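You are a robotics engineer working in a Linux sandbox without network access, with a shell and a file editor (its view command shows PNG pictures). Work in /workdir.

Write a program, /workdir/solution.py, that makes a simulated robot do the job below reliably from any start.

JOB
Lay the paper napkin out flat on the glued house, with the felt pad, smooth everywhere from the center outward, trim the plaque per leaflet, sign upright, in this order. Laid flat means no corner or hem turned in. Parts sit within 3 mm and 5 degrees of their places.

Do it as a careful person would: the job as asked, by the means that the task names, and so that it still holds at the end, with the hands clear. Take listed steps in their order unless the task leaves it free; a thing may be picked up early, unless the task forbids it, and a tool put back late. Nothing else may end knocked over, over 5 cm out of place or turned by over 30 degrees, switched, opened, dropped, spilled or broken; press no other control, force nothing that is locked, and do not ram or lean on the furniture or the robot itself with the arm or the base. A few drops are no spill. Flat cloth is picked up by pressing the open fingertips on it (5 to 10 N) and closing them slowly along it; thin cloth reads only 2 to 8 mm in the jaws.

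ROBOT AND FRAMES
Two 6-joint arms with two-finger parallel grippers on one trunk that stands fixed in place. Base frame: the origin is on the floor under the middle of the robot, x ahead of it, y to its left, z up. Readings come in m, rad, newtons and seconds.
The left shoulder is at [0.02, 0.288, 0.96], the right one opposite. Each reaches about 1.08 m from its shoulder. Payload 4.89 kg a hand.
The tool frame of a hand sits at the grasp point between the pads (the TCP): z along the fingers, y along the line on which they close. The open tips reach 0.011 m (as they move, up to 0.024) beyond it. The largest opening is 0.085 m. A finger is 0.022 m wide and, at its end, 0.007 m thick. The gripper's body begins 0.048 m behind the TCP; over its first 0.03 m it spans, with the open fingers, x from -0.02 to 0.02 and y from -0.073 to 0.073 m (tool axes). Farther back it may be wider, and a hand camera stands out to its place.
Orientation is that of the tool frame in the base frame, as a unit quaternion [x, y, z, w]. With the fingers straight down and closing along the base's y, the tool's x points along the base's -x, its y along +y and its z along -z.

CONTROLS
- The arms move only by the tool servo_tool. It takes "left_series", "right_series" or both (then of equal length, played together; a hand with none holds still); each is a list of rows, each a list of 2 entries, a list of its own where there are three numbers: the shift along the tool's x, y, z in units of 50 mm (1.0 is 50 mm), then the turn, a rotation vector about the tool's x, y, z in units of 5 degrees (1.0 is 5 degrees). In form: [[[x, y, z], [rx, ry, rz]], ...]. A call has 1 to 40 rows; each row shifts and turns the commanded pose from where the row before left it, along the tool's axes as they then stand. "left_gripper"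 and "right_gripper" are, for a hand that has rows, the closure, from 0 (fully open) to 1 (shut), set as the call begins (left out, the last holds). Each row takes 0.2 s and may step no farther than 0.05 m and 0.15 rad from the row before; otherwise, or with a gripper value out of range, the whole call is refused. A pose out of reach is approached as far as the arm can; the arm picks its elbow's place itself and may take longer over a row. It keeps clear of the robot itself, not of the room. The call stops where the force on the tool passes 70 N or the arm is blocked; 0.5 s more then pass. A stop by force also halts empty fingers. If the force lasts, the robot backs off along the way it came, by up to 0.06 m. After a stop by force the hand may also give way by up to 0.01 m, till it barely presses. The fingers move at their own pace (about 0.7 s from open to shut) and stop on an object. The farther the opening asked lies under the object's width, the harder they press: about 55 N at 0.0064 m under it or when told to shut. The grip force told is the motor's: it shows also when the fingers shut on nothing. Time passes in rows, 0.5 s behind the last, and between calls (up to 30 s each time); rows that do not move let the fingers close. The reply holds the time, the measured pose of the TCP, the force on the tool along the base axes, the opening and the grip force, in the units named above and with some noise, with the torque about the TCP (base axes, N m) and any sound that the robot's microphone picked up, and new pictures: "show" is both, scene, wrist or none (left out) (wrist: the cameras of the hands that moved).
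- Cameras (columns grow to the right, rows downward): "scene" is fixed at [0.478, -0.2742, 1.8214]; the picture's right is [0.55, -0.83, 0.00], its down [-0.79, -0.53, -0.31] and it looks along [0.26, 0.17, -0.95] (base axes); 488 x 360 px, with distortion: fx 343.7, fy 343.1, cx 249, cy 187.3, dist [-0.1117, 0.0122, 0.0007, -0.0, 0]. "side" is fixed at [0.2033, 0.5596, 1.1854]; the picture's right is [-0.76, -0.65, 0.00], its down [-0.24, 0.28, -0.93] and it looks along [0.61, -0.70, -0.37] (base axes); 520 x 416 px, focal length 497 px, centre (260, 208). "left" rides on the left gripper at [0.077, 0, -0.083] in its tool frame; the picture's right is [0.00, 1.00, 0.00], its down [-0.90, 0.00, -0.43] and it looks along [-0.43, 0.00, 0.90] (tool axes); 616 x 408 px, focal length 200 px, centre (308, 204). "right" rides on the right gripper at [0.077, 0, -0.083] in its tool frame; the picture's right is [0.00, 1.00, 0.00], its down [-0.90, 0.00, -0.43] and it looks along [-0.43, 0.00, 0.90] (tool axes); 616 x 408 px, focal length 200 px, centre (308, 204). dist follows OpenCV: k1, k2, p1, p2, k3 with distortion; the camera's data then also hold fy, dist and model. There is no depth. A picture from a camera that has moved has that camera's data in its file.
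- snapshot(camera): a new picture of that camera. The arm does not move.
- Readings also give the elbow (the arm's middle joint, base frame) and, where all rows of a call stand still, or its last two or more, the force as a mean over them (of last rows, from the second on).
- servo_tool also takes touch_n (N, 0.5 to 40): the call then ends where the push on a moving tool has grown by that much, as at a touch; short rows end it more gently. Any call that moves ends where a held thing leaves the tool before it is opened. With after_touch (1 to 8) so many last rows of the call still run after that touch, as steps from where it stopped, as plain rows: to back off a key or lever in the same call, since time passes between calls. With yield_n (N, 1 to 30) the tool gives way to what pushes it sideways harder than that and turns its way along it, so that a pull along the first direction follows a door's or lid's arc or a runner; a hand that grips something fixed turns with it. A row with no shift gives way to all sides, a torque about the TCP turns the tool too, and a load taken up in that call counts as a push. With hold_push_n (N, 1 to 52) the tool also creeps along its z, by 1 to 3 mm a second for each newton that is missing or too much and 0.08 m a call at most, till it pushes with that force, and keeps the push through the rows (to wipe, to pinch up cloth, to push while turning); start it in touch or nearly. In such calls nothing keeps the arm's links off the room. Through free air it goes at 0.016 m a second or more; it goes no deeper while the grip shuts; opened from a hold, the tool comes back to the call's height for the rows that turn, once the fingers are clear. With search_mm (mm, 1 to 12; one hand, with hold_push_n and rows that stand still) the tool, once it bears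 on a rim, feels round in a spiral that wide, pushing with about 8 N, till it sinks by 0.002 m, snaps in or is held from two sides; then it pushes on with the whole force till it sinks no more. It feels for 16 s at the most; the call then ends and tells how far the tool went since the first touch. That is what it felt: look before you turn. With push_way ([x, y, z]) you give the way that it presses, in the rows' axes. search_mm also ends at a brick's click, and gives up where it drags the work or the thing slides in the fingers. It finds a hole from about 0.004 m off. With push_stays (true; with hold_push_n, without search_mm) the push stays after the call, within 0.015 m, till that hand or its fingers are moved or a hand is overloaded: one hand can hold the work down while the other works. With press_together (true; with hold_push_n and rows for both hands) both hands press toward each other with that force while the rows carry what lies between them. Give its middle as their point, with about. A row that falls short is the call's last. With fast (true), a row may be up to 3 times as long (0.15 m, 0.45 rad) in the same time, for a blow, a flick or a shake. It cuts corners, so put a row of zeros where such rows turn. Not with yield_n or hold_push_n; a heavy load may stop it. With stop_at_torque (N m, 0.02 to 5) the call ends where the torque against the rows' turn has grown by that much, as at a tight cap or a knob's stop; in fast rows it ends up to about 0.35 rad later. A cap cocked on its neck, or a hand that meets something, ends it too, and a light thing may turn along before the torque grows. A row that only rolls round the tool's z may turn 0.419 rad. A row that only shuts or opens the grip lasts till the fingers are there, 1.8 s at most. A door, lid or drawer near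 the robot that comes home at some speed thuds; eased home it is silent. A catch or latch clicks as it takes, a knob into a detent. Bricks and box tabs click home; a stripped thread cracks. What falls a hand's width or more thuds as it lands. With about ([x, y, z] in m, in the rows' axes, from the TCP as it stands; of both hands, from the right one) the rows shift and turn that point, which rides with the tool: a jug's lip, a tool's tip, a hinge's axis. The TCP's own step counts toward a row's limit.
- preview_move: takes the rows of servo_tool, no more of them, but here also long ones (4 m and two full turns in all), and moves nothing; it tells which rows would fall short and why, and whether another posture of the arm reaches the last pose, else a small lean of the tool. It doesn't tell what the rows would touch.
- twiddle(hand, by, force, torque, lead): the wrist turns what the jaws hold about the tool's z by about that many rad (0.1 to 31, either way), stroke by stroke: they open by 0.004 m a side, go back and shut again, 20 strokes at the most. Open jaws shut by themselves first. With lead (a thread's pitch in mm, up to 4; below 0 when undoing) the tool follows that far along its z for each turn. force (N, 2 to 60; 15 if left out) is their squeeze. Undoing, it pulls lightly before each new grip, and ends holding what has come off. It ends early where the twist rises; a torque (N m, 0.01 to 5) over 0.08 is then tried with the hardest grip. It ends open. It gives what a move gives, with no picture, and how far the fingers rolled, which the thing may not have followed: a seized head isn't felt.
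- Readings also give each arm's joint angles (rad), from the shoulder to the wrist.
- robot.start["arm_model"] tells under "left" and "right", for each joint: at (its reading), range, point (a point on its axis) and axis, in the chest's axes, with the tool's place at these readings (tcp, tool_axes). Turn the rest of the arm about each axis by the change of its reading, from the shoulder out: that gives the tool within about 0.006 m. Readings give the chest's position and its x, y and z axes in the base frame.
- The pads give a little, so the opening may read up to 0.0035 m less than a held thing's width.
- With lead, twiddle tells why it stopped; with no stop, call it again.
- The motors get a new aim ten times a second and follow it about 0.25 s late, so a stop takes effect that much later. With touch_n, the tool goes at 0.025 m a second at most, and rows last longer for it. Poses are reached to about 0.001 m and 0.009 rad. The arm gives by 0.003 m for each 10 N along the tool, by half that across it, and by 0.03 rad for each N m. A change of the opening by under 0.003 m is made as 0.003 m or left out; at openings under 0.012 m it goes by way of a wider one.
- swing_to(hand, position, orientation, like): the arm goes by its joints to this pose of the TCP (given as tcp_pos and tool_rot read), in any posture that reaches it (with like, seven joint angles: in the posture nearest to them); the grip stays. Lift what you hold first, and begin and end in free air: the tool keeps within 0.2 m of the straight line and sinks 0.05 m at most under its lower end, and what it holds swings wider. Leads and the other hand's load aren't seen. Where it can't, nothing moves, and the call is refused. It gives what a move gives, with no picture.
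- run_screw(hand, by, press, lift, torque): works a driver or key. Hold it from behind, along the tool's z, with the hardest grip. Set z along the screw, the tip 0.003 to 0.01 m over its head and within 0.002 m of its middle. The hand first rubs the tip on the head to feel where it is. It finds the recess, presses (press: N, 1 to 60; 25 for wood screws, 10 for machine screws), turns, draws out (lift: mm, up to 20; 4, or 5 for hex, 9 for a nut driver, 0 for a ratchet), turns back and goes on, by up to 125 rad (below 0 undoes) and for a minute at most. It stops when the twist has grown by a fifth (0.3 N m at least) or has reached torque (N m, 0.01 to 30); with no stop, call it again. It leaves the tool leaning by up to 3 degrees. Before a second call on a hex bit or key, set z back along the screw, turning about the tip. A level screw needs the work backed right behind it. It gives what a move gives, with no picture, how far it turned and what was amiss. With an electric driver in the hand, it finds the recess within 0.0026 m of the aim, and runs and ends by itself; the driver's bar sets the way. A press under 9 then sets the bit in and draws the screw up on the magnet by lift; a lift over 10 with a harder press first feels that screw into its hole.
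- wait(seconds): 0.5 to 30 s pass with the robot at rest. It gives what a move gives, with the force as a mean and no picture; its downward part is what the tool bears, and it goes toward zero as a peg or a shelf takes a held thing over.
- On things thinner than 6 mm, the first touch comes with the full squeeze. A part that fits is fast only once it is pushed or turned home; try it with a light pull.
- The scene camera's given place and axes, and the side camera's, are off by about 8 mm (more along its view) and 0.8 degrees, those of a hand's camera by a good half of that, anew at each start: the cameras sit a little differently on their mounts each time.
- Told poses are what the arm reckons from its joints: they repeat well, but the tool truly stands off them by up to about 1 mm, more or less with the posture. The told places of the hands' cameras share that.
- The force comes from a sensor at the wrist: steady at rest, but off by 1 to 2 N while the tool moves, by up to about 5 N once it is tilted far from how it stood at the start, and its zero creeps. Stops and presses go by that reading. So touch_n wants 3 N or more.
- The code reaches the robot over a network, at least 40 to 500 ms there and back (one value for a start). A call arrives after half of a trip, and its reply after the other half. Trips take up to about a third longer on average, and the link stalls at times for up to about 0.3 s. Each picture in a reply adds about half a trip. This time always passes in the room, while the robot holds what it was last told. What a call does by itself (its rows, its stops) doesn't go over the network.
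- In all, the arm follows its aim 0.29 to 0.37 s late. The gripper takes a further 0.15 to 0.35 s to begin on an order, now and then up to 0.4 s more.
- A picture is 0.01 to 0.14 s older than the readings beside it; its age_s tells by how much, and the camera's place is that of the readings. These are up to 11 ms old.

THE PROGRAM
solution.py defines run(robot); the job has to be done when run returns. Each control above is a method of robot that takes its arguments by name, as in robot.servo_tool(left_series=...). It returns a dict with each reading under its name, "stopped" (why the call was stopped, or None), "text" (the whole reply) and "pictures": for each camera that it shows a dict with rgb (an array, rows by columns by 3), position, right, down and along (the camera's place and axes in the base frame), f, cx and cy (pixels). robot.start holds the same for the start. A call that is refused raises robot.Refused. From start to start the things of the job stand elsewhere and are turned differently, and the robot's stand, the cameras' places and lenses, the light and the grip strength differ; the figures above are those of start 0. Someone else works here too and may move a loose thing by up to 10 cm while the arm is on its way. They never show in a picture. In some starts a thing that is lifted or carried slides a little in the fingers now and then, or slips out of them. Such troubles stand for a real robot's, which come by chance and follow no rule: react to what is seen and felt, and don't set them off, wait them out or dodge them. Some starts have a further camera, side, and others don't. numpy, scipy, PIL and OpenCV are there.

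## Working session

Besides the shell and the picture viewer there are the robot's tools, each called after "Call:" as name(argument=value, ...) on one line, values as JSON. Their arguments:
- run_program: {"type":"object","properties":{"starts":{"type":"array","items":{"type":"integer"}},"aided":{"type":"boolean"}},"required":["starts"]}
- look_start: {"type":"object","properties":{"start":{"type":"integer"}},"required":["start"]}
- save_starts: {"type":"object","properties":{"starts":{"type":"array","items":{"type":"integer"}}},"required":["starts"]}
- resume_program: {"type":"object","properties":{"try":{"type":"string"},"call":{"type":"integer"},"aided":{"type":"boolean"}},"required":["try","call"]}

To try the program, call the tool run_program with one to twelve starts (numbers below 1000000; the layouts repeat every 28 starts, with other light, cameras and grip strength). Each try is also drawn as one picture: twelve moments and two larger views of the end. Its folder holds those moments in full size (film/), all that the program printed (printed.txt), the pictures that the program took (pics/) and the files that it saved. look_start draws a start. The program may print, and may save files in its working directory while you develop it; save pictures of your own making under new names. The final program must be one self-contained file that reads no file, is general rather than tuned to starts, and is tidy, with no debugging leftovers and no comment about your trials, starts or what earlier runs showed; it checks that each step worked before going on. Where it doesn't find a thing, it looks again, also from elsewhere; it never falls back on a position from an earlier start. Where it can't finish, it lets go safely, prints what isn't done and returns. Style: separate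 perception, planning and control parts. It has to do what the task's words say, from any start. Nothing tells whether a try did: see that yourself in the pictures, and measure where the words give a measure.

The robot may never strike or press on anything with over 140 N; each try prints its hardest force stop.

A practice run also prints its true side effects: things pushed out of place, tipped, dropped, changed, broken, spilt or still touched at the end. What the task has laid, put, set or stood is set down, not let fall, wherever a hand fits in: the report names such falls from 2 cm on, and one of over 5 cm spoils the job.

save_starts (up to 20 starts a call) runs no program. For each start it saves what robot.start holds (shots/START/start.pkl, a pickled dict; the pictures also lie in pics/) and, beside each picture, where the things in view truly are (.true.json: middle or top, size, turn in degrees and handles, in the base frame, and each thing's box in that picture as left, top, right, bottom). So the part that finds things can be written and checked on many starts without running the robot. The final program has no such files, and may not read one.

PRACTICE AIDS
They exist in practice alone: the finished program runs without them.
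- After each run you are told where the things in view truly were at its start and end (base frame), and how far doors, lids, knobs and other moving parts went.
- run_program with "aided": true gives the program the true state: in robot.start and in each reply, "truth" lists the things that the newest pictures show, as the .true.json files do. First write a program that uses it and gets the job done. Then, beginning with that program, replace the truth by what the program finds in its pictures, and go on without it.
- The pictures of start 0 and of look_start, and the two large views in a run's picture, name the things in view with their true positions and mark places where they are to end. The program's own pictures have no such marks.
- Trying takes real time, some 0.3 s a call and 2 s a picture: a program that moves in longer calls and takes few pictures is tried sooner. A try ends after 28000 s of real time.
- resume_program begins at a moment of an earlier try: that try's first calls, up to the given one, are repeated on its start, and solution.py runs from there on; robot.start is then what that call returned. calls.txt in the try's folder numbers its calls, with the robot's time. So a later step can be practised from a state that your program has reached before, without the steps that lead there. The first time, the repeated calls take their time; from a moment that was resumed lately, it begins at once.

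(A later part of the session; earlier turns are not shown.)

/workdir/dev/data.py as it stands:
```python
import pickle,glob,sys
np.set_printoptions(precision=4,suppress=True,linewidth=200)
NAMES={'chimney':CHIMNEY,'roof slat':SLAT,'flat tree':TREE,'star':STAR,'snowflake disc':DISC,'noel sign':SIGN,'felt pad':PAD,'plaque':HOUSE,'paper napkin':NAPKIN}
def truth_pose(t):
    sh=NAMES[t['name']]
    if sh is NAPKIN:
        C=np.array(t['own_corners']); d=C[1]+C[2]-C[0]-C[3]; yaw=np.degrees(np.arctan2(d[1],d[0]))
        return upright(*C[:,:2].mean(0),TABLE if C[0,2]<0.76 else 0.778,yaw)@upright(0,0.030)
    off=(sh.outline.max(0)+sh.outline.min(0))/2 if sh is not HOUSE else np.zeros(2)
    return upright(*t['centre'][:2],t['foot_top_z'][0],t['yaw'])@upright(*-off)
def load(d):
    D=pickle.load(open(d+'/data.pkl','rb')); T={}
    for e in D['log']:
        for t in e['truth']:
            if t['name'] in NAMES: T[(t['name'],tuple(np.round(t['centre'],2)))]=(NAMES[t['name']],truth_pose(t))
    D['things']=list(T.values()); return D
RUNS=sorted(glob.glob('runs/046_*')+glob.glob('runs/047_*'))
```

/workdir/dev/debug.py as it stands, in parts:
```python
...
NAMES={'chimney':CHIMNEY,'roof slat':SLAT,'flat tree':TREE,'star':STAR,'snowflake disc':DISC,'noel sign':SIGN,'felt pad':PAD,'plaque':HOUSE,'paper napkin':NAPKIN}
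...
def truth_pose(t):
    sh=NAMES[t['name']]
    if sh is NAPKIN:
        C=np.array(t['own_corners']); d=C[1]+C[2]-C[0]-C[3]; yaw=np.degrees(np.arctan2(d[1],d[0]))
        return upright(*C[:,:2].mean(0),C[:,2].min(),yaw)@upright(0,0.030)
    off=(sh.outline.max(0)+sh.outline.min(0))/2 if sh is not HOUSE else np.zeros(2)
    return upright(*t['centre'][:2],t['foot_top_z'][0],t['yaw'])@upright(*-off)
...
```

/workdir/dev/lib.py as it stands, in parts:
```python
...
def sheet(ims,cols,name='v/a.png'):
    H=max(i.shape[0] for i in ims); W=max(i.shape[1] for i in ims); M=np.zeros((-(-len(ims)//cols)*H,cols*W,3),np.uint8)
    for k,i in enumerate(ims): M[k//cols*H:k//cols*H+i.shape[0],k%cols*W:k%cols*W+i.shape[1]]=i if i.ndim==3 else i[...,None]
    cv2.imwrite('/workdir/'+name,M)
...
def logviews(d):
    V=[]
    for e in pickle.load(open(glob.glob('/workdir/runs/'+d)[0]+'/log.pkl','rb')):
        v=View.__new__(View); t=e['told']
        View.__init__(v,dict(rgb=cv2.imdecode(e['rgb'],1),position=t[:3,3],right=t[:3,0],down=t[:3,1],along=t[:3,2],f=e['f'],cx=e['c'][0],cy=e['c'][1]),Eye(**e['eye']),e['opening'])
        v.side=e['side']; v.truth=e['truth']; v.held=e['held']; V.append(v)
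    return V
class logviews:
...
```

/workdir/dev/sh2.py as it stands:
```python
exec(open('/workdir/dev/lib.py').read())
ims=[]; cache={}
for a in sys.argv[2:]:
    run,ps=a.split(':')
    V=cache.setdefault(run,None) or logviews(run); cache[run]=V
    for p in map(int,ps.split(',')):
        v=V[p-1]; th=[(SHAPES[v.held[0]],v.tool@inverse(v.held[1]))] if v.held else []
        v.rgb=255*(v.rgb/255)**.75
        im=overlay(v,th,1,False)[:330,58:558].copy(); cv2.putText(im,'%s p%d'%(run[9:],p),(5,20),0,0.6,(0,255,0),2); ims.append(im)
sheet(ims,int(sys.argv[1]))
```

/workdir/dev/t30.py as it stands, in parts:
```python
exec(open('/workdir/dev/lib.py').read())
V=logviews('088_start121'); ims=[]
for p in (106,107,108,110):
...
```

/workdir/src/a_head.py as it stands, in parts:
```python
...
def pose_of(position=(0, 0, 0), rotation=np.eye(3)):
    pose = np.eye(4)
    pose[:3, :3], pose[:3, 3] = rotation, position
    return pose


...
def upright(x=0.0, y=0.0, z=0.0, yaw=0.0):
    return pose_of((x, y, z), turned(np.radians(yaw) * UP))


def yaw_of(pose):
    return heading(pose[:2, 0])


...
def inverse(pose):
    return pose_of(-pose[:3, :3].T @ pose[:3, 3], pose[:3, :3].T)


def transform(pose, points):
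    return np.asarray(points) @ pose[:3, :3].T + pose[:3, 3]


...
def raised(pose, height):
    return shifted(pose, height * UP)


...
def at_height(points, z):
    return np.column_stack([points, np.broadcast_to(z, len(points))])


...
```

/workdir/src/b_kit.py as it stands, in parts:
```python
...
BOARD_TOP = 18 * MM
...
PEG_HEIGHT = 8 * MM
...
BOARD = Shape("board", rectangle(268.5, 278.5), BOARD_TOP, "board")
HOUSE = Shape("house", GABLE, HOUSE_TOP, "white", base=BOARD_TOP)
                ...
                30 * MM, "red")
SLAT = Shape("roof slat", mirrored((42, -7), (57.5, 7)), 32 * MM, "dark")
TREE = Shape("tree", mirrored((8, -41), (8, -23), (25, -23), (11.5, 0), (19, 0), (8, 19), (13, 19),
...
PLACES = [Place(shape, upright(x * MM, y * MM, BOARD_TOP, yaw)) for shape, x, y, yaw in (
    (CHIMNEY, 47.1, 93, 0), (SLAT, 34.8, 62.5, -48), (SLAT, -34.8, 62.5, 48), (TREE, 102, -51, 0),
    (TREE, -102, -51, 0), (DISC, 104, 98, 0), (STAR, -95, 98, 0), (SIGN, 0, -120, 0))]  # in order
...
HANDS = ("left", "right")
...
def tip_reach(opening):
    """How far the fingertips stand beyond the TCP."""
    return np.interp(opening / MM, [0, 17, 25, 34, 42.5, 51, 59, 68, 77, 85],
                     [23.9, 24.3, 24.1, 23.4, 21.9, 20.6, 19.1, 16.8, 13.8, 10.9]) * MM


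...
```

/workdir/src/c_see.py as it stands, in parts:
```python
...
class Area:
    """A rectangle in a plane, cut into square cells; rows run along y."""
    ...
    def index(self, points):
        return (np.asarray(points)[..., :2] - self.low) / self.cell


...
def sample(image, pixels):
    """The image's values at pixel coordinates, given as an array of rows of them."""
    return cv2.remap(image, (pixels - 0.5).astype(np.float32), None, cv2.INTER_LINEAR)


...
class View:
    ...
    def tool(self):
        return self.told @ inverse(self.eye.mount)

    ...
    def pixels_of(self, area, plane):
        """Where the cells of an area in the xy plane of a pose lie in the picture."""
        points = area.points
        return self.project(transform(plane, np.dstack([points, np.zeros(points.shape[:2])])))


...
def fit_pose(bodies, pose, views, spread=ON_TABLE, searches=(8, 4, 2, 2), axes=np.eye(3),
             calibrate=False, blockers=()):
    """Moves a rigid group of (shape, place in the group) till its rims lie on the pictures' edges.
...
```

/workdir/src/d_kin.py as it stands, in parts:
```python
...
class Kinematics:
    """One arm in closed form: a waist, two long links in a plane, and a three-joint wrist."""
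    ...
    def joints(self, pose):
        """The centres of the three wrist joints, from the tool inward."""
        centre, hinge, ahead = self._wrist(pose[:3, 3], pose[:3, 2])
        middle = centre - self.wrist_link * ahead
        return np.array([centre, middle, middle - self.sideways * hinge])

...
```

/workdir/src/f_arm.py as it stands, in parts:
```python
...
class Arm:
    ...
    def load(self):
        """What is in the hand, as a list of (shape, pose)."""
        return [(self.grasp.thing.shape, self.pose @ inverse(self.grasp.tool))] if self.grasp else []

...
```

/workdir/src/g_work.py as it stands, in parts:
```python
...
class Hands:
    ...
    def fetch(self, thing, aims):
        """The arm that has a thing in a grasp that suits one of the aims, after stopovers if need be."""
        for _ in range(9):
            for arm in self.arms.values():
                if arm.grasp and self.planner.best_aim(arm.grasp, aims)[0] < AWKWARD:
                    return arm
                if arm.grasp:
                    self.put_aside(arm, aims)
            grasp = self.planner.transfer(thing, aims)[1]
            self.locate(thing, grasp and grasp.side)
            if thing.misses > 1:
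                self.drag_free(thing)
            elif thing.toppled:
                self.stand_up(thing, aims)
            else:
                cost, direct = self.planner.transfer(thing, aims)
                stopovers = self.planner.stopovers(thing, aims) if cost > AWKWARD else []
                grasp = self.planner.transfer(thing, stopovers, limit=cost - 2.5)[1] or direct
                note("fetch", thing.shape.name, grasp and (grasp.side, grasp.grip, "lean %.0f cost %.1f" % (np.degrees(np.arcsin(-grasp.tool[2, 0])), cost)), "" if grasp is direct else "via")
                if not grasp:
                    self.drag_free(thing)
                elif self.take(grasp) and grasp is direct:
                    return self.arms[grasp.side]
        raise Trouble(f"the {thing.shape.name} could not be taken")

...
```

View /workdir/v/a.png

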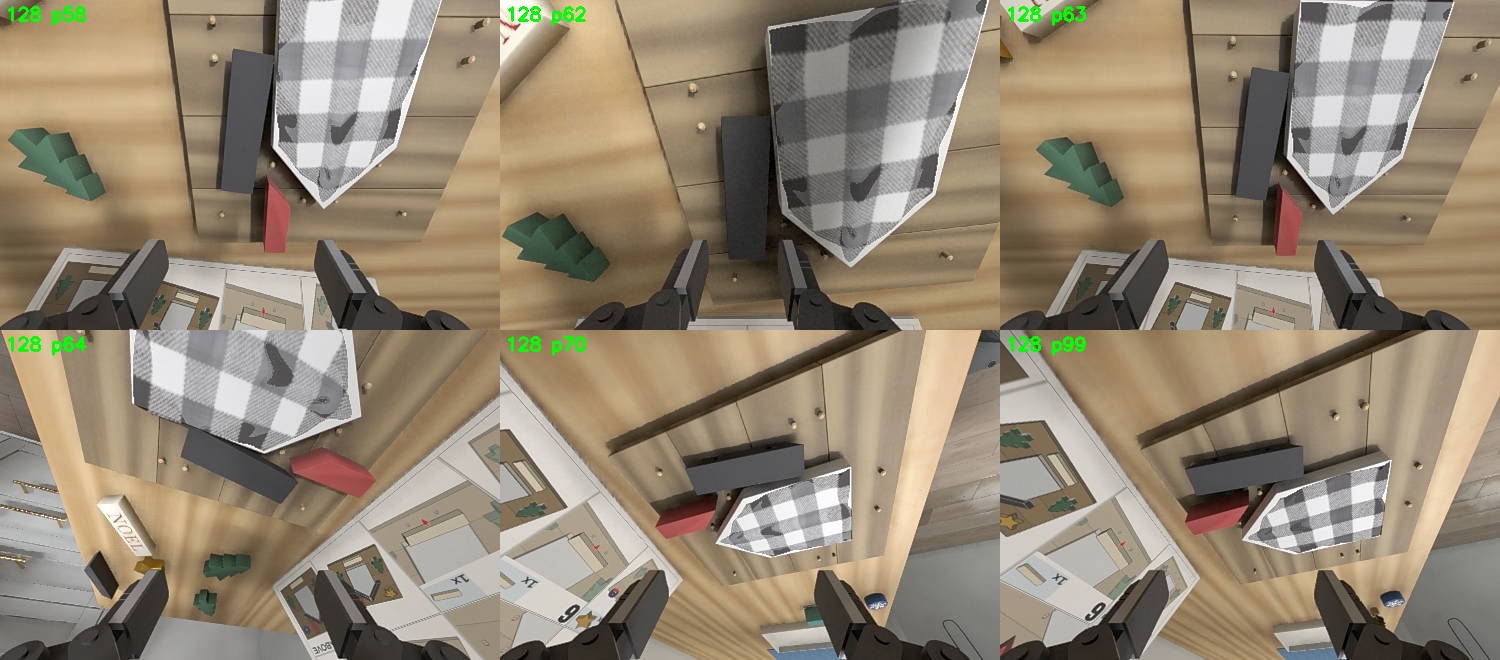

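```bash
cd /workdir; cat > dev/t31.py <<'E'
exec(open('/workdir/dev/lib.py').read())
V=logviews('088_start128')
for p in (62,67,87,96,101):
    v=V[p-1]; P=[truth_pose(t) for t in v.truth if t['name']=='plaque'][0]
    T=inverse(P)@v.tool
    o=v.opening
    print(p,v.side,'open %.1f'%(o*1e3),'lean %.0f'%np.degrees(np.arcsin(-v.tool[2,0])),[ (transform(T,[x,s*(o/2+d),tip_reach(o)])*1e3).round(0) for s in (-1,1) for d in (0.008,) for x in (-.011,.011)])
print([ (t['name'],(transform(inverse(P),t['centre'])*1e3).round(0),t['yaw']-yaw_of(P),t.get('size')) for t in v.truth if t['name']=='roof slat'])
print([t for t in v.truth if t['name']=='plaque'][0])
# rectified top view of pegs
ims=[]
for run,p in (('088_start128',9),('088_start128',14),('088_start121',9)):
    V=logviews(run); v=V[p-1]; P=[truth_pose(t) for t in v.truth if t['name']=='plaque'][0]
    v.eye.error=V[20].eye.error if V[20].side==v.side else v.eye.error
    P=fit_pose([(HOUSE,np.eye(4)),(BOARD,np.eye(4))],P,[v]).pose
    A=Area((-.14,-.14),(.14,.14),0.0005)
    im=sample(v.rgb,v.pixels_of(A,P@upright(z=BOARD_TOP+PEG_HEIGHT)))[...,::-1].astype(np.uint8).copy()
    for pl in PLACES:
        cv2.polylines(im,[np.int32(A.index(transform(pl.pose,at_height(pl.shape.outline,0))))],True,(0,255,0),1)
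    ims.append(im[::-1])
sheet(ims,3)
E
python3 dev/t31.py; sed -n '/^ *9[01][0-9]\./p' runs/088_start128/calls.txt | head; head -3 runs/088_start128/calls.txt
```

```text
62 left open 42.8 lean 0 [array([113.,  36.,  70.]), array([110.,  15.,  70.]), array([55., 45., 70.]), array([52., 23., 70.])]
67 left open 42.8 lean -0 [array([112.,  39.,  70.]), array([109.,  17.,  70.]), array([54., 47., 70.]), array([51., 25., 70.])]
87 left open 42.8 lean 0 [array([112.,  38.,  70.]), array([110.,  17.,  70.]), array([54., 46., 70.]), array([51., 24., 70.])]
96 left open 42.8 lean 0 [array([112.,  38.,  71.]), array([109.,  17.,  71.]), array([54., 47., 71.]), array([51., 25., 71.])]
101 left open 42.8 lean 0 [array([113.,  39.,  70.]), array([109.,  17.,  70.]), array([54., 47., 70.]), array([51., 25., 70.])]
[('roof slat', array([84., 48., 25.]), np.float64(262.0), [0.115, 0.014, 0.032]), ('roof slat', array([ 369., -154.,   16.]), np.float64(10.0), [0.115, 0.014, 0.032])]
{'name': 'plaque', 'centre': [0.793, 0.024, 0.759], 'size': [0.27, 0.28, 0.038], 'yaw': -90.0, 'tilt': 0, 'foot_top_z': [0.74, 0.778]}
1 2.5 s servo_tool
2 2.7 s snapshot
3 5.2 s servo_tool
```

View /workdir/v/a.png

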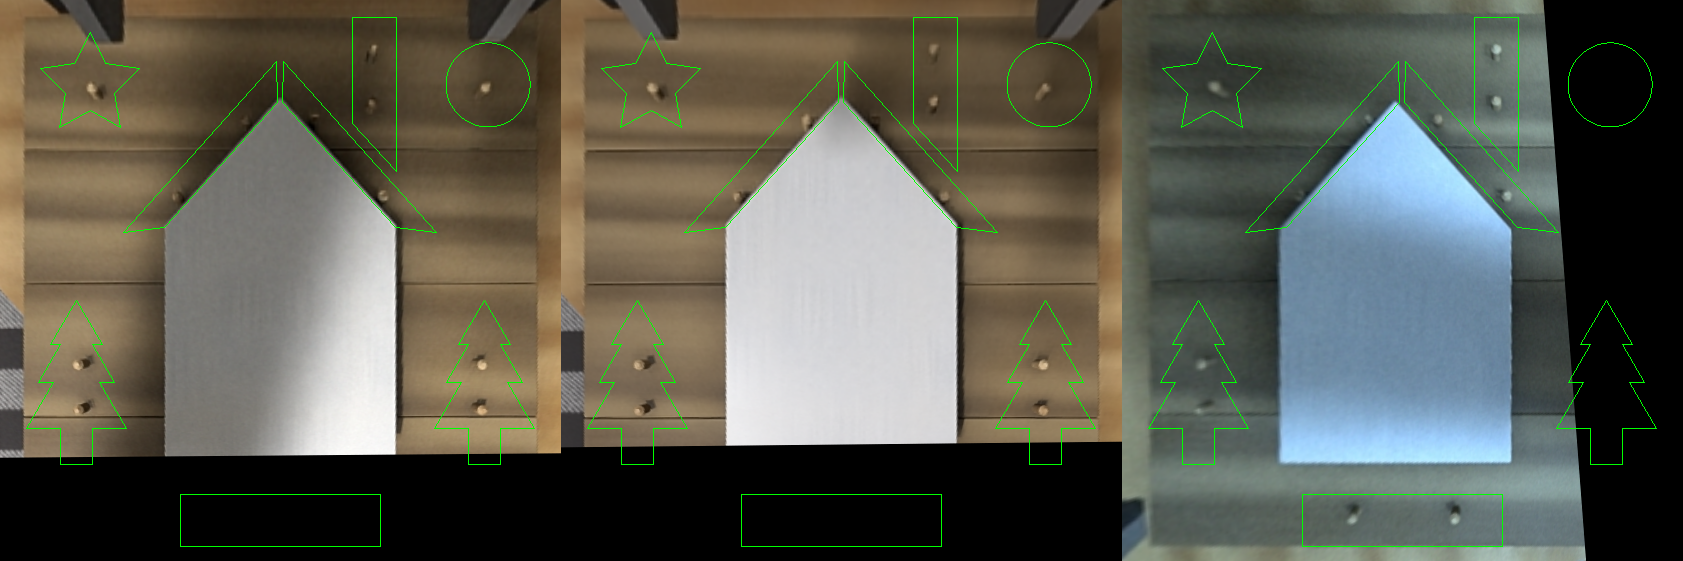

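```bash
cd /workdir; tail -42 runs/088_start132/notes.txt | cut -c1-230 | head -24; cat runs/088_start132/printed.txt | tail -3; grep -h STOP runs/088_*/notes.txt | sed -E 's/^ *[0-9]+ p[0-9]+ //; s/row [0-9]+/row N/' | cut -c1-140| sort | uniq -c | sort -rn
```

```text
1067 p92 fingers 0.8 [ 0.1  0.4 -0.5] rot0.2 F[-0.7 -0.3  4.3] 
1071 p92 slide [-0.3 -0.  -0.8] rot0.2 F[1.6 1.5 4.5] 
1078 p93 again star [('0.54 t0', '[1.9 -0.8 0.0 yaw-0.3 tilt0]')]
1090 p96 again star [('0.61 t0', '[1.7 -0.7 0.0 yaw0.0 tilt0]')]
1090 p96 upset 0.74 0.74 [1.6 -0.8 0.0 yaw0.0 tilt0] [1.6 -0.7 -0.4 yaw0.1 tilt0] 0 1
1090 p96 underside 0.000
1090 p96 fetch star ('right', Grip(x=0, y=3.6, yaw=0, width=44.8, tips=4, cost=0.0), 'lean 24 cost 3.0') 
1093 p97 there star 0.83 (-0.1 0.4 0.0 | 0.0 0.0 0.1) [1.3 -0.6 0.0 yaw0.1 tilt0]
1096 p97 STOP stopped in row 4 (right hand): the arm was blocked (forearm on something outside); the commanded pose is now the measured one
1100 p97 BLOCKED star
1102 p98 again star [('0.55 t0', '[2.3 -0.8 0.0 yaw-0.5 tilt0]')]
1114 p101 again star [('0.62 t0', '[1.9 -0.9 0.0 yaw-0.1 tilt0]')]
1114 p101 upset 0.75 0.74 [1.7 -0.8 0.0 yaw0.0 tilt0] [1.6 -0.6 -0.3 yaw0.2 tilt0] 0 1
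1114 p101 underside 0.000
1114 p101 fetch star ('right', Grip(x=0, y=3.6, yaw=0, width=44.8, tips=4, cost=0.0), 'lean 24 cost 3.0') 
1116 p102 there star 0.84 (-0.0 0.4 0.0 | 0.0 0.0 0.0) [1.4 -0.6 0.0 yaw0.1 tilt0]
1120 p102 STOP stopped in row 4 (right hand): the arm was blocked (forearm on something outside); the commanded pose is now the measured one
1123 p102 BLOCKED star
1125 p103 again star [('0.57 t0', '[2.2 -0.6 0.0 yaw-0.6 tilt0]')]
1137 p106 again star [('0.62 t0', '[1.7 -0.6 0.0 yaw-0.0 tilt0]')]
1137 p106 upset 0.73 0.76 [1.6 -0.7 0.0 yaw-0.1 tilt0] [1.5 -0.7 -0.6 yaw0.0 tilt0] 0 1
1137 p106 underside 0.000
1137 p106 DRAG star right [ -9.2 -11.8   0. ]
1159 p106 fingers 0.4 [-0.2  0.2 -0.6] rot0.1 F[-0.3 -0.4  3.7] 
Stopped: the star could not be taken. Not done: fitting the star, fitting the sign.
     38 STOP stopped in row N (right hand): it sank and bears again, or is held from two sides; the commanded pose is now the measured one
      6 STOP stopped in row N (right hand): the arm was blocked (forearm on something outside); the commanded pose is now the measured one
      4 STOP stopped in row N (left hand): it sank and bears again, or is held from two sides; the commanded pose is now the measured one
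      2 STOP stopped in row N (left hand): the held thing left the tool; the commanded pose is now the measured one
```

View /workdir/runs/088_start132/film.png

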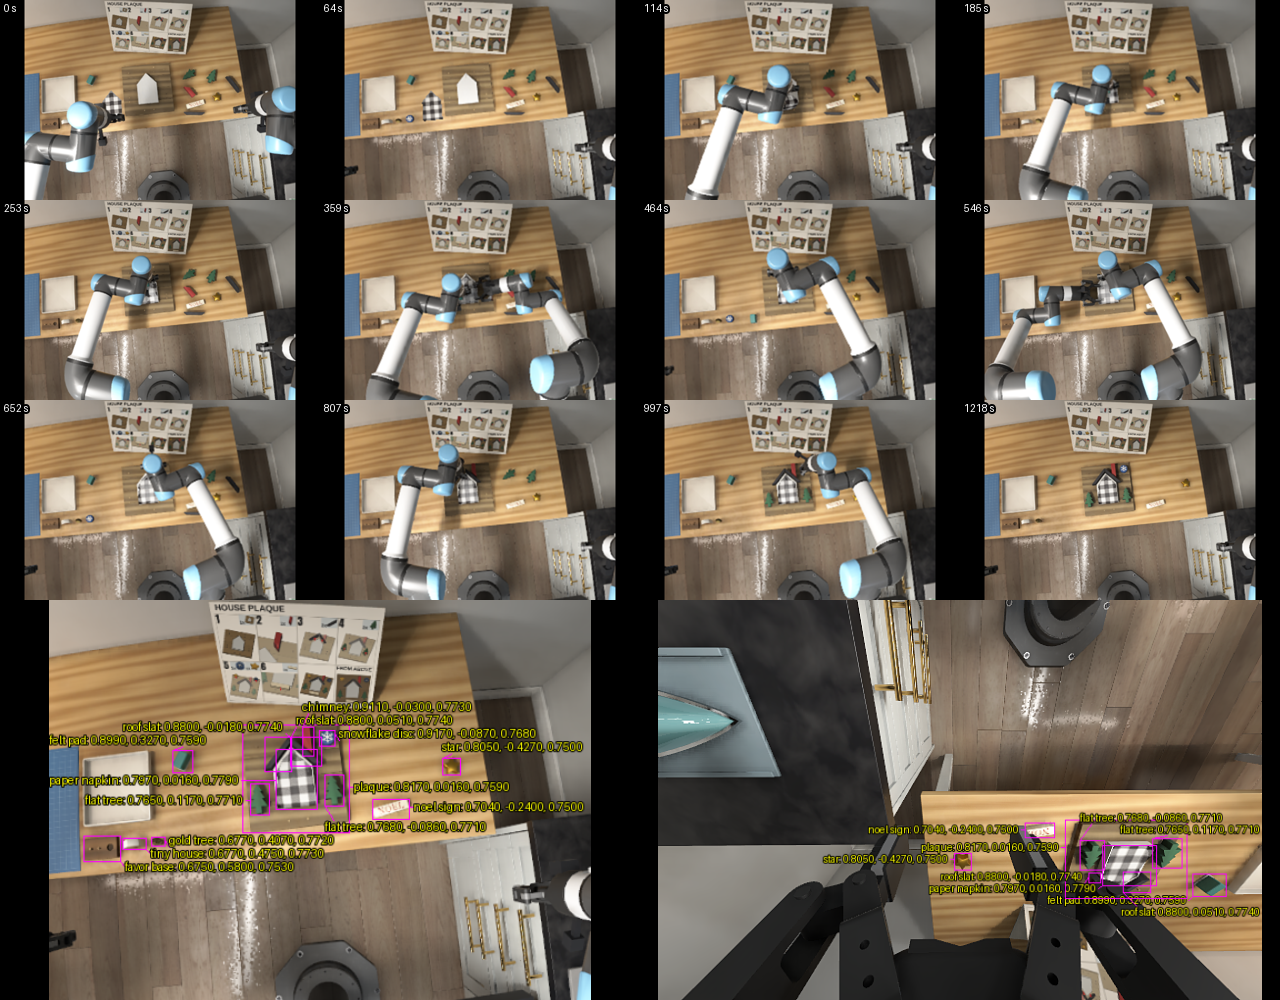

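```bash
cd /workdir; cat > dev/t32.py <<'E'
exec(open('/workdir/dev/lib.py').read())
S=pickle.load(open(sorted(glob.glob('shots/*/start.pkl'))[0],'rb'))
K={s:Kinematics(S['arm_model'][s],np.array(S['chest position'])) for s in HANDS}
k=K['right']; print(k.__dict__)
V=logviews('088_start132'); v=V[96]
T=raised(v.tool,-0.02); print(T[:3,3],T[:3,2]); print(k.joints(T))
names={}
for r in glob.glob('runs/088_*'):
    for e in pickle.load(open(r+'/log.pkl','rb'))[:20]:
        for t in e['truth']:
            if t['name'] not in NAMES: names.setdefault(t['name'],{})[r[-3:]]=(t['centre'],t.get('size'))
for n,d in names.items(): print(n,list(d.values())[:4])
print(S['right_elbow'],k.joints(pose_of(S['right_tcp_pos'],Rotation.from_quat(S['right_tool_rot']).as_matrix())))
E
python3 dev/t32.py; python3 dev/sh2.py 2 088_start132:2,4,97,98
```

```text
{'shoulder': array([ 0.06  , -0.42  ,  0.9601]), 'links': [np.float64(0.42500513059408523), np.float64(0.3920689582389111)], 'sideways': np.float64(0.13399814), 'wrist_link': np.float64(0.09999714999999998), 'tool_length': np.float64(0.24197965999999999), 'roll_limit': np.float64(175.00021824019274)}
[ 0.8106 -0.4248  0.7762] [ 0.3934  0.1152 -0.9121]
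[[ 0.7154 -0.4527  0.9969]
 [ 0.6251 -0.4291  0.9609]
 [ 0.5912 -0.5588  0.9609]]Traceback (most recent call last):
  File "/workdir/dev/t32.py", line 11, in <module>
    if t['name'] not in NAMES: names.setdefault(t['name'],{})[r[-3:]]=(t['centre'],t.get('size'))
                                                                       ~^^^^^^^^^^
KeyError: 'centre'
```

View /workdir/v/a.png

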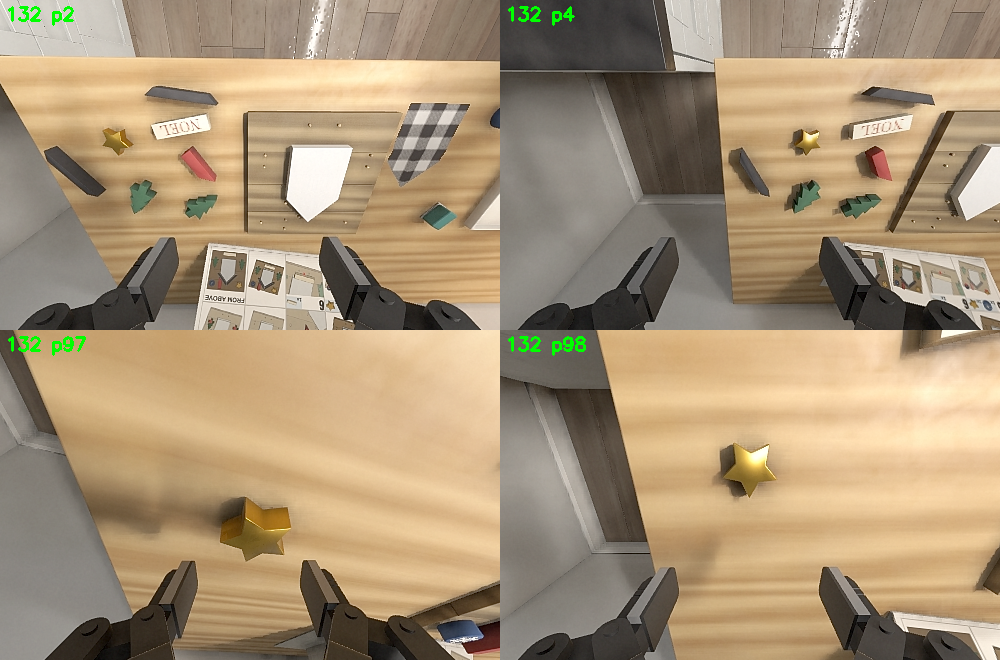

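```bash
cd /workdir; grep -H " fetch " runs/0[678]*/notes.txt | sed -E 's/Grip\(([^)]*)\)/G/' | awk '{ if (match($0,/cost [0-9.inf]+/)) { c=substr($0,RSTART+5,RLENGTH-5); if (c+0>7 || c=="inf") print } }' | cut -c1-130 | head -40; grep -h " fetch " runs/0[678]*/notes.txt | wc -l; grep -c BLOCKED runs/0[678]*/notes.txt | grep -v ':0'; sed -n 305,322p src/e_plan.py; cat src/h_paper.py
```

```text
runs/075_start86/notes.txt: 651 p40 fetch chimney right G lean -0 cost inf via
runs/081_start0/notes.txt: 326 p52 fetch roof slat ('left', G, 'lean -0 cost inf') via
runs/081_start14/notes.txt:  87 p18 fetch chimney ('right', G, 'lean -0 cost 8.8') via
runs/081_start14/notes.txt: 335 p49 fetch roof slat ('left', G, 'lean 24 cost inf') via
runs/081_start14/notes.txt: 518 p67 fetch roof slat ('left', G, 'lean 24 cost inf') via
runs/081_start2/notes.txt:  96 p18 fetch chimney ('right', G, 'lean -0 cost 11.4') via
runs/081_start2/notes.txt: 465 p60 fetch roof slat ('right', G, 'lean -0 cost inf') via
runs/081_start23/notes.txt: 264 p43 fetch roof slat ('left', G, 'lean -32 cost 27.1') via
runs/081_start23/notes.txt: 298 p50 fetch roof slat ('left', G, 'lean -16 cost 27.1') via
runs/082_start114/notes.txt: 610 p43 fetch chimney ('right', G, 'lean -8 cost 13.1') via
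runs/082_start120/notes.txt: 701 p59 fetch roof slat ('right', G, 'lean -0 cost 8.1') via
runs/082_start121/notes.txt: 904 p71 fetch tree ('right', G, 'lean -0 cost inf') via
runs/088_start121/notes.txt: 936 p69 fetch tree ('right', G, 'lean -0 cost inf') via
646
runs/081_start17/notes.txt:1
runs/088_start128/notes.txt:4
runs/088_start132/notes.txt:6
        seconds = {side: list(grasps_of(thing, other_hand(side)))[::2] for side in HANDS}
        pairs = [(cost + second.cost, first, second) for cost, first in liftings
                 for second in seconds[first.side]
                 if not second.light and first.tool[:3, 2] @ second.tool[:3, 2] > -0.7]
        spots = [*self.free_spots(thing), *((0.72, y) for y in (0.2, -0.2, 0))]
        for _, first, second in sorted(pairs, key=lambda pair: pair[0])[:3000]:
            for spot in spots if hands_apart(first, second) else ():
                pose = self.meeting(first, second, spot)
                if pose is not None:
                    return first, second, pose
        return None

    def meeting(self, first, second, spot):
        """The thing's pose above a spot with both hands on it, each leaning to its own side, or None."""
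        left, right = (grasp.tool for grasp in sorted((first, second), key=lambda grasp: grasp.side))
        across, up = unit(right[:3, 2] - left[:3, 2]), -unit(right[:3, 2] + left[:3, 2])
        axes = np.array([np.cross(across, up), across, up])
        pose = pose_of(np.append(spot, TABLE + PASSING) - axes @ (left + right)[:3, 3] / 2, axes)
PAT = 5.5  # N, on the pad as it pats
RUB = 4    # N, on the pad as it strokes
HOLD = 5   # N, on the fingers that hold the napkin meanwhile
SETBACK = (1 * MM, 1 * MM)  # by which it draws back as the pinch opens


class Paperer:
    """Lays the napkin on the house and smooths it."""

    def __init__(self, hands):
        self.hands, self.bench, self.planner = hands, hands.bench, hands.planner
        self.plan = Smoothing(self.bench, self.planner.kinematics)
        (self.napkin,), (self.pad,) = self.bench.things(NAPKIN), self.bench.things(PAD)
        self.print = None
        self.lies = np.eye(4)  # the napkin's pose on the house
        self.flat = False

    @property
    def centre(self):
        """Where the napkin's centre lies on the house."""
        return transform(self.lies, (*self.plan.CENTRE, 0))[:2]

    def lies_within(self, offset, turn):
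        """Whether the napkin is flat, and its centre and its turn are that near to the house's."""
        return (self.flat and np.linalg.norm(self.centre - self.plan.CENTRE) < offset
                and abs(yaw_of(self.lies)) < turn)

    def inspect(self, side=None):
        """Measures how the napkin lies, twice if it looks creased; tells whether it is on the house."""
        for height in (0.21, 0.24):
            plaque, view = self.hands.follow_plaque(side, height)
            top = raised(plaque, HOUSE_TOP)
            fit = self.print.find(view, top)
            self.napkin.pose, self.lies = fit.pose, inverse(top) @ fit.pose
            agreement, flaw = self.print.compare(view, fit.pose)
            self.flat = agreement > 0.45 and flaw < 0.76
            note("PRINT", "%.2f flaw %.2f" % (agreement, flaw), brief(self.lies))
            if self.flat:
                break
        return agreement > 0.38

    # ---- Laying

    def lay(self):
        """Lays the napkin, and lays it anew if it comes to lie creased or far askew.

        Pushing it into place would only pucker it, and each new pinch leaves a crease.
        """
        for _ in range(3):
            self.draw_in()
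            side = self.hands.persist(self.spread)
            self.bench.loose.remove(self.napkin)
            if not self.inspect(side):
                self.bench.loose.append(self.napkin)
            elif self.lies_within(15 * MM, 15):
                self.draw_in()
                return
        raise Trouble("the napkin doesn't come to lie flat on the house")

    def draw_in(self):
        """Draws the plaque a little nearer if upright hands don't reach all of the house."""
        for _ in range(3):
            shift = self.planner.plaque_shift()
            if shift is None:
                return
            side, touching = self.planner.pull(shift)
            arm, clear = self.hands.alone(side), -12 * MM * unit(shift)
            self.hands.travel(arm, raised(shifted(touching, clear), HOVER), opening=0.0)
            if not arm.feel_to(shifted(touching, clear), 4, 0.025):
                arm.feel_to(shifted(touching, shift), 25, 0.015)
                note("draw", shift / MM, feel(arm, shifted(touching, shift)))
                arm.move(shifted(arm.pose, clear / 2), 0.03)
            arm.rise(HOVER)
            self.hands.follow_plaque(side)

    def spread(self):
        """Lifts the napkin by its tip and draws it over the house. Gives the side that did it.

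        Where the other hand has room, it checks how the napkin lies and holds it as it is let go.
        """
        grasp, (lifted, *way) = self.pick_up()
        arm, holder = self.hands.arms[grasp.side], self.hands.arms[other_hand(grasp.side)]
        arm.move(lifted, 0.1)
        self.draw_on(arm, way)
        if self.plan.beyond_ridge(holder.side):
            self.release(arm)
        else:
            self.align(arm, holder, way)
            with self.pinned(holder, self.plan.CENTRE):
                self.release(arm)
        arm.rise(HOVER, 0.05)
        return arm.side

    def draw_on(self, arm, way):
        for pose, speed in zip(way[:-1], (0.1, 0.05, 0.05)):
            arm.move(pose, speed)
        arm.move(way[-1], 0.05, within=0.7 * MM)

    def align(self, arm, holder, way):
        """Takes the napkin back off the house and draws it on anew as long as it lies askew."""
        for _ in range(3):
            self.stand_by(holder, self.plan.CENTRE)
            top = self.bench.plaque[holder.side] @ upright(*SETBACK, HOUSE_TOP)
            fit = self.print.find(holder.look(), top, below=-15 * MM)
            self.lies, self.flat = inverse(top) @ fit.pose, fit.support > 0.4
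            note("HELD", "%.2f" % fit.support, brief(self.lies), napkin_truth())
            if self.lies_within(2 * MM, 2) or not self.lies_within(20 * MM, 20):
                return
            self.hands.park(holder.side)
            for pose in (*way[-2::-1], raised(way[0], 15 * MM)):
                arm.move(pose, 0.05)
            correction = inverse(way[-1]) @ top @ inverse(fit.pose) @ way[-1]
            way = [pose @ correction for pose in way]
            self.draw_on(arm, way)

    def release(self, arm):
        """Opens the pinch while it presses on the house, which draws the fold out again."""
        arm.feel_to(raised(arm.pose, -18 * MM), 3)
        arm.press(4, 0.6)
        arm.grasp = None
        for opening in (GATHER / 2, GATHER):
            arm.press(4, 0.6, opening=opening)

    def stand_by(self, holder, centre):
        """Brings a hand to where it can lay its fingertips on the napkin from. Gives that pose."""
        pose, opening = self.plan.holding(holder.side, centre)
        off = raised(backed(pose, STANDOFF), HOVER)
        self.hands.travel(holder, off, opening, 0.15)
        return off

    @contextmanager
    def pinned(self, holder, centre):
        """The fingertips of a hand hold the napkin down meanwhile."""
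        off = self.stand_by(holder, centre)
        try:
            self.hands.lay_fingers(holder, *self.plan.holding(holder.side, centre), HOLD, push_stays=True)
            yield
        finally:
            holder.rise(8 * MM, 0.02)
            holder.move(off, 0.05)

    def pick_up(self):
        """Pinches the napkin, wherever it lies. Gives the grasp and the way onto the house."""
        for _ in range(5):
            on_table = self.napkin in self.bench.loose
            if on_table:
                view = self.hands.locate(self.napkin, "left")
                self.print = self.print or Print(view, self.napkin.pose)
                if angle_between(self.napkin.pose, self.bench.plaque["left"]) > 20:
                    self.swivel()
                    continue
            grasp, way = self.planner.pinch(self.napkin)
            if self.pinch(self.hands.alone(grasp.side), grasp, on_table):
                if not on_table:
                    self.bench.loose.append(self.napkin)
                return grasp, way
        raise Trouble("the napkin could not be picked up")

    def swivel(self):
        """Turns the napkin where it lies, for it would curl if it were turned while it hangs."""
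        side, poses = self.planner.swivel(self.napkin)
        arm = self.hands.alone(side)
        self.hands.travel(arm, raised(poses[0], HOVER), SWIVEL, 0.15)
        if self.hands.still_there(arm, self.napkin):
            self.hands.slide(arm, poses, SWIVEL, 3)
            self.napkin.pose = poses[-1] @ inverse(poses[0]) @ self.napkin.pose

    def pinch(self, arm, grasp, on_table):
        """Gathers a fold of the napkin between the fingertips; tells whether they have it."""
        self.hands.travel(arm, raised(self.napkin.pose @ grasp.tool, 45 * MM), GATHER, 0.15)
        for height in (9 * MM, 6 * MM):
            if on_table and not self.hands.still_there(arm, self.napkin):
                arm.rise(HOVER)
                return False
            arm.move(raised(self.napkin.pose @ grasp.tool, height), 0.05, within=0.7 * MM)
        arm.feel_to(raised(self.napkin.pose @ grasp.tool, -10 * MM), 3)
        arm.press(5, 1.2)
        for opening in (GATHER * 2 / 3, GATHER / 3, 0):
            arm.press(5, 0.6, opening=opening)
        arm.grasp = grasp
        note("pinch", arm.side, arm.opening, feel(arm, self.napkin.pose @ grasp.tool))
        if not arm.holds:
            self.hands.let_go(arm, grasp)
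        return arm.grasp is not None

    # ---- Smoothing

    def smooth(self):
        """Pats the napkin down, rubs each half from the centre outward, and puts the pad back."""
        for side in HANDS:
            self.hands.persist(self.smooth_half, side, self.plan.dabs(side), self.plan.strokes(side))
            self.hands.persist(self.put_pad_down, side)
            if not self.inspect(other_hand(side)):
                raise Trouble("the napkin has come off the house")
        if not self.lies_within(10 * MM, 10):
            print("The napkin doesn't look quite flat and in place after smoothing.")

    def smooth_half(self, side, dabs, strokes):
        """One hand's turn with the pad. Spots are struck off the two lists as they are done."""
        arm = self.hands.fetch(self.pad, self.plan.aims(side))
        self.hands.hover(arm, partial(self.hand_at, arm, self.plan.CENTRE))
        self.pat(arm, dabs)
        self.rub(arm, strokes)
        note("half", peek(1))

    def put_pad_down(self, side):
        """The left hand leaves the pad where the right one can take it; that one puts it back."""
        if side == "right":
            aims = [Aim(self.pad.origin)]
            self.hands.set_down(self.hands.fetch(self.pad, aims), aims)
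        elif self.hands.arms[side].grasp:
            self.hands.put_aside(self.hands.arms[side], self.plan.aims("right"))

    def hand_at(self, arm, spot):
        """The pose of the hand when the pad in it rests on a spot of the house."""
        pad = self.plan.pad_at(arm.side, spot)
        return nearest_turned([pad @ turn @ arm.grasp.tool for turn in PAD.turns],
                              pose_of(rotation=hand_down(0)))

    def touch_down(self, arm, pose, hop, force):
        """Comes down on the napkin from a little above, and makes sure that the pad isn't wedged."""
        arm.move(raised(pose, hop), 0.1)
        arm.move(raised(pose, 3 * MM), 0.05)
        arm.press(force, 1.4)
        if not arm.holds_lightly:
            arm.grasp.light = False
            arm.rise(hop)
            raise Slipped("the felt pad has jammed in the fingers")

    def pat(self, arm, spots):
        while spots:
            self.touch_down(arm, self.hand_at(arm, spots[0]), 20 * MM, PAT)
            note("dab", spots[0] / MM, feel(arm, self.hand_at(arm, spots[0])), arm.squeeze, peek(len(spots) % 5 == 1))
            spots.pop(0)
            arm.rise(20 * MM)

    def rub(self, arm, ends):
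        """Strokes from the centre to each end while the other hand keeps the napkin from sliding.

        The pad in turn keeps it down as that hand leaves, for it may cling to the fingers.
        """
        holder, outward = self.hands.arms[other_hand(arm.side)], self.plan.toward(arm.side)
        aside = raised(self.hand_at(arm, self.centre + 70 * MM * outward), HOVER)
        arm.move(aside, 0.1)
        with self.pinned(holder, self.centre):
            while ends:
                self.stroke(arm, ends[0])
                note("stroke", ends[0] / MM, peek(len(ends) % 2))
                ends.pop(0)
            self.touch_down(arm, self.hand_at(arm, self.centre + 10 * MM * outward), 15 * MM, PAT)
        arm.rise(20 * MM)
        arm.move(aside, 0.1)
        self.hands.park(holder.side)

    def stroke(self, arm, end):
        for _ in range(3):
            start, finish = self.hand_at(arm, self.centre), self.hand_at(arm, end)
            self.touch_down(arm, start, 15 * MM, RUB)
            goal = shifted(arm.pose, (finish - arm.pose)[:3, 3] * (1 - UP))
            arm.press_along(RUB, arm.rows_to(goal, 0.022))
            short = distance(arm.pose, goal)
            note("   ", feel(arm, finish), arm.squeeze)
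            arm.rise(15 * MM)
            if short < 8 * MM:
                return
        raise Trouble("a stroke of the pad doesn't get to the rim")
```

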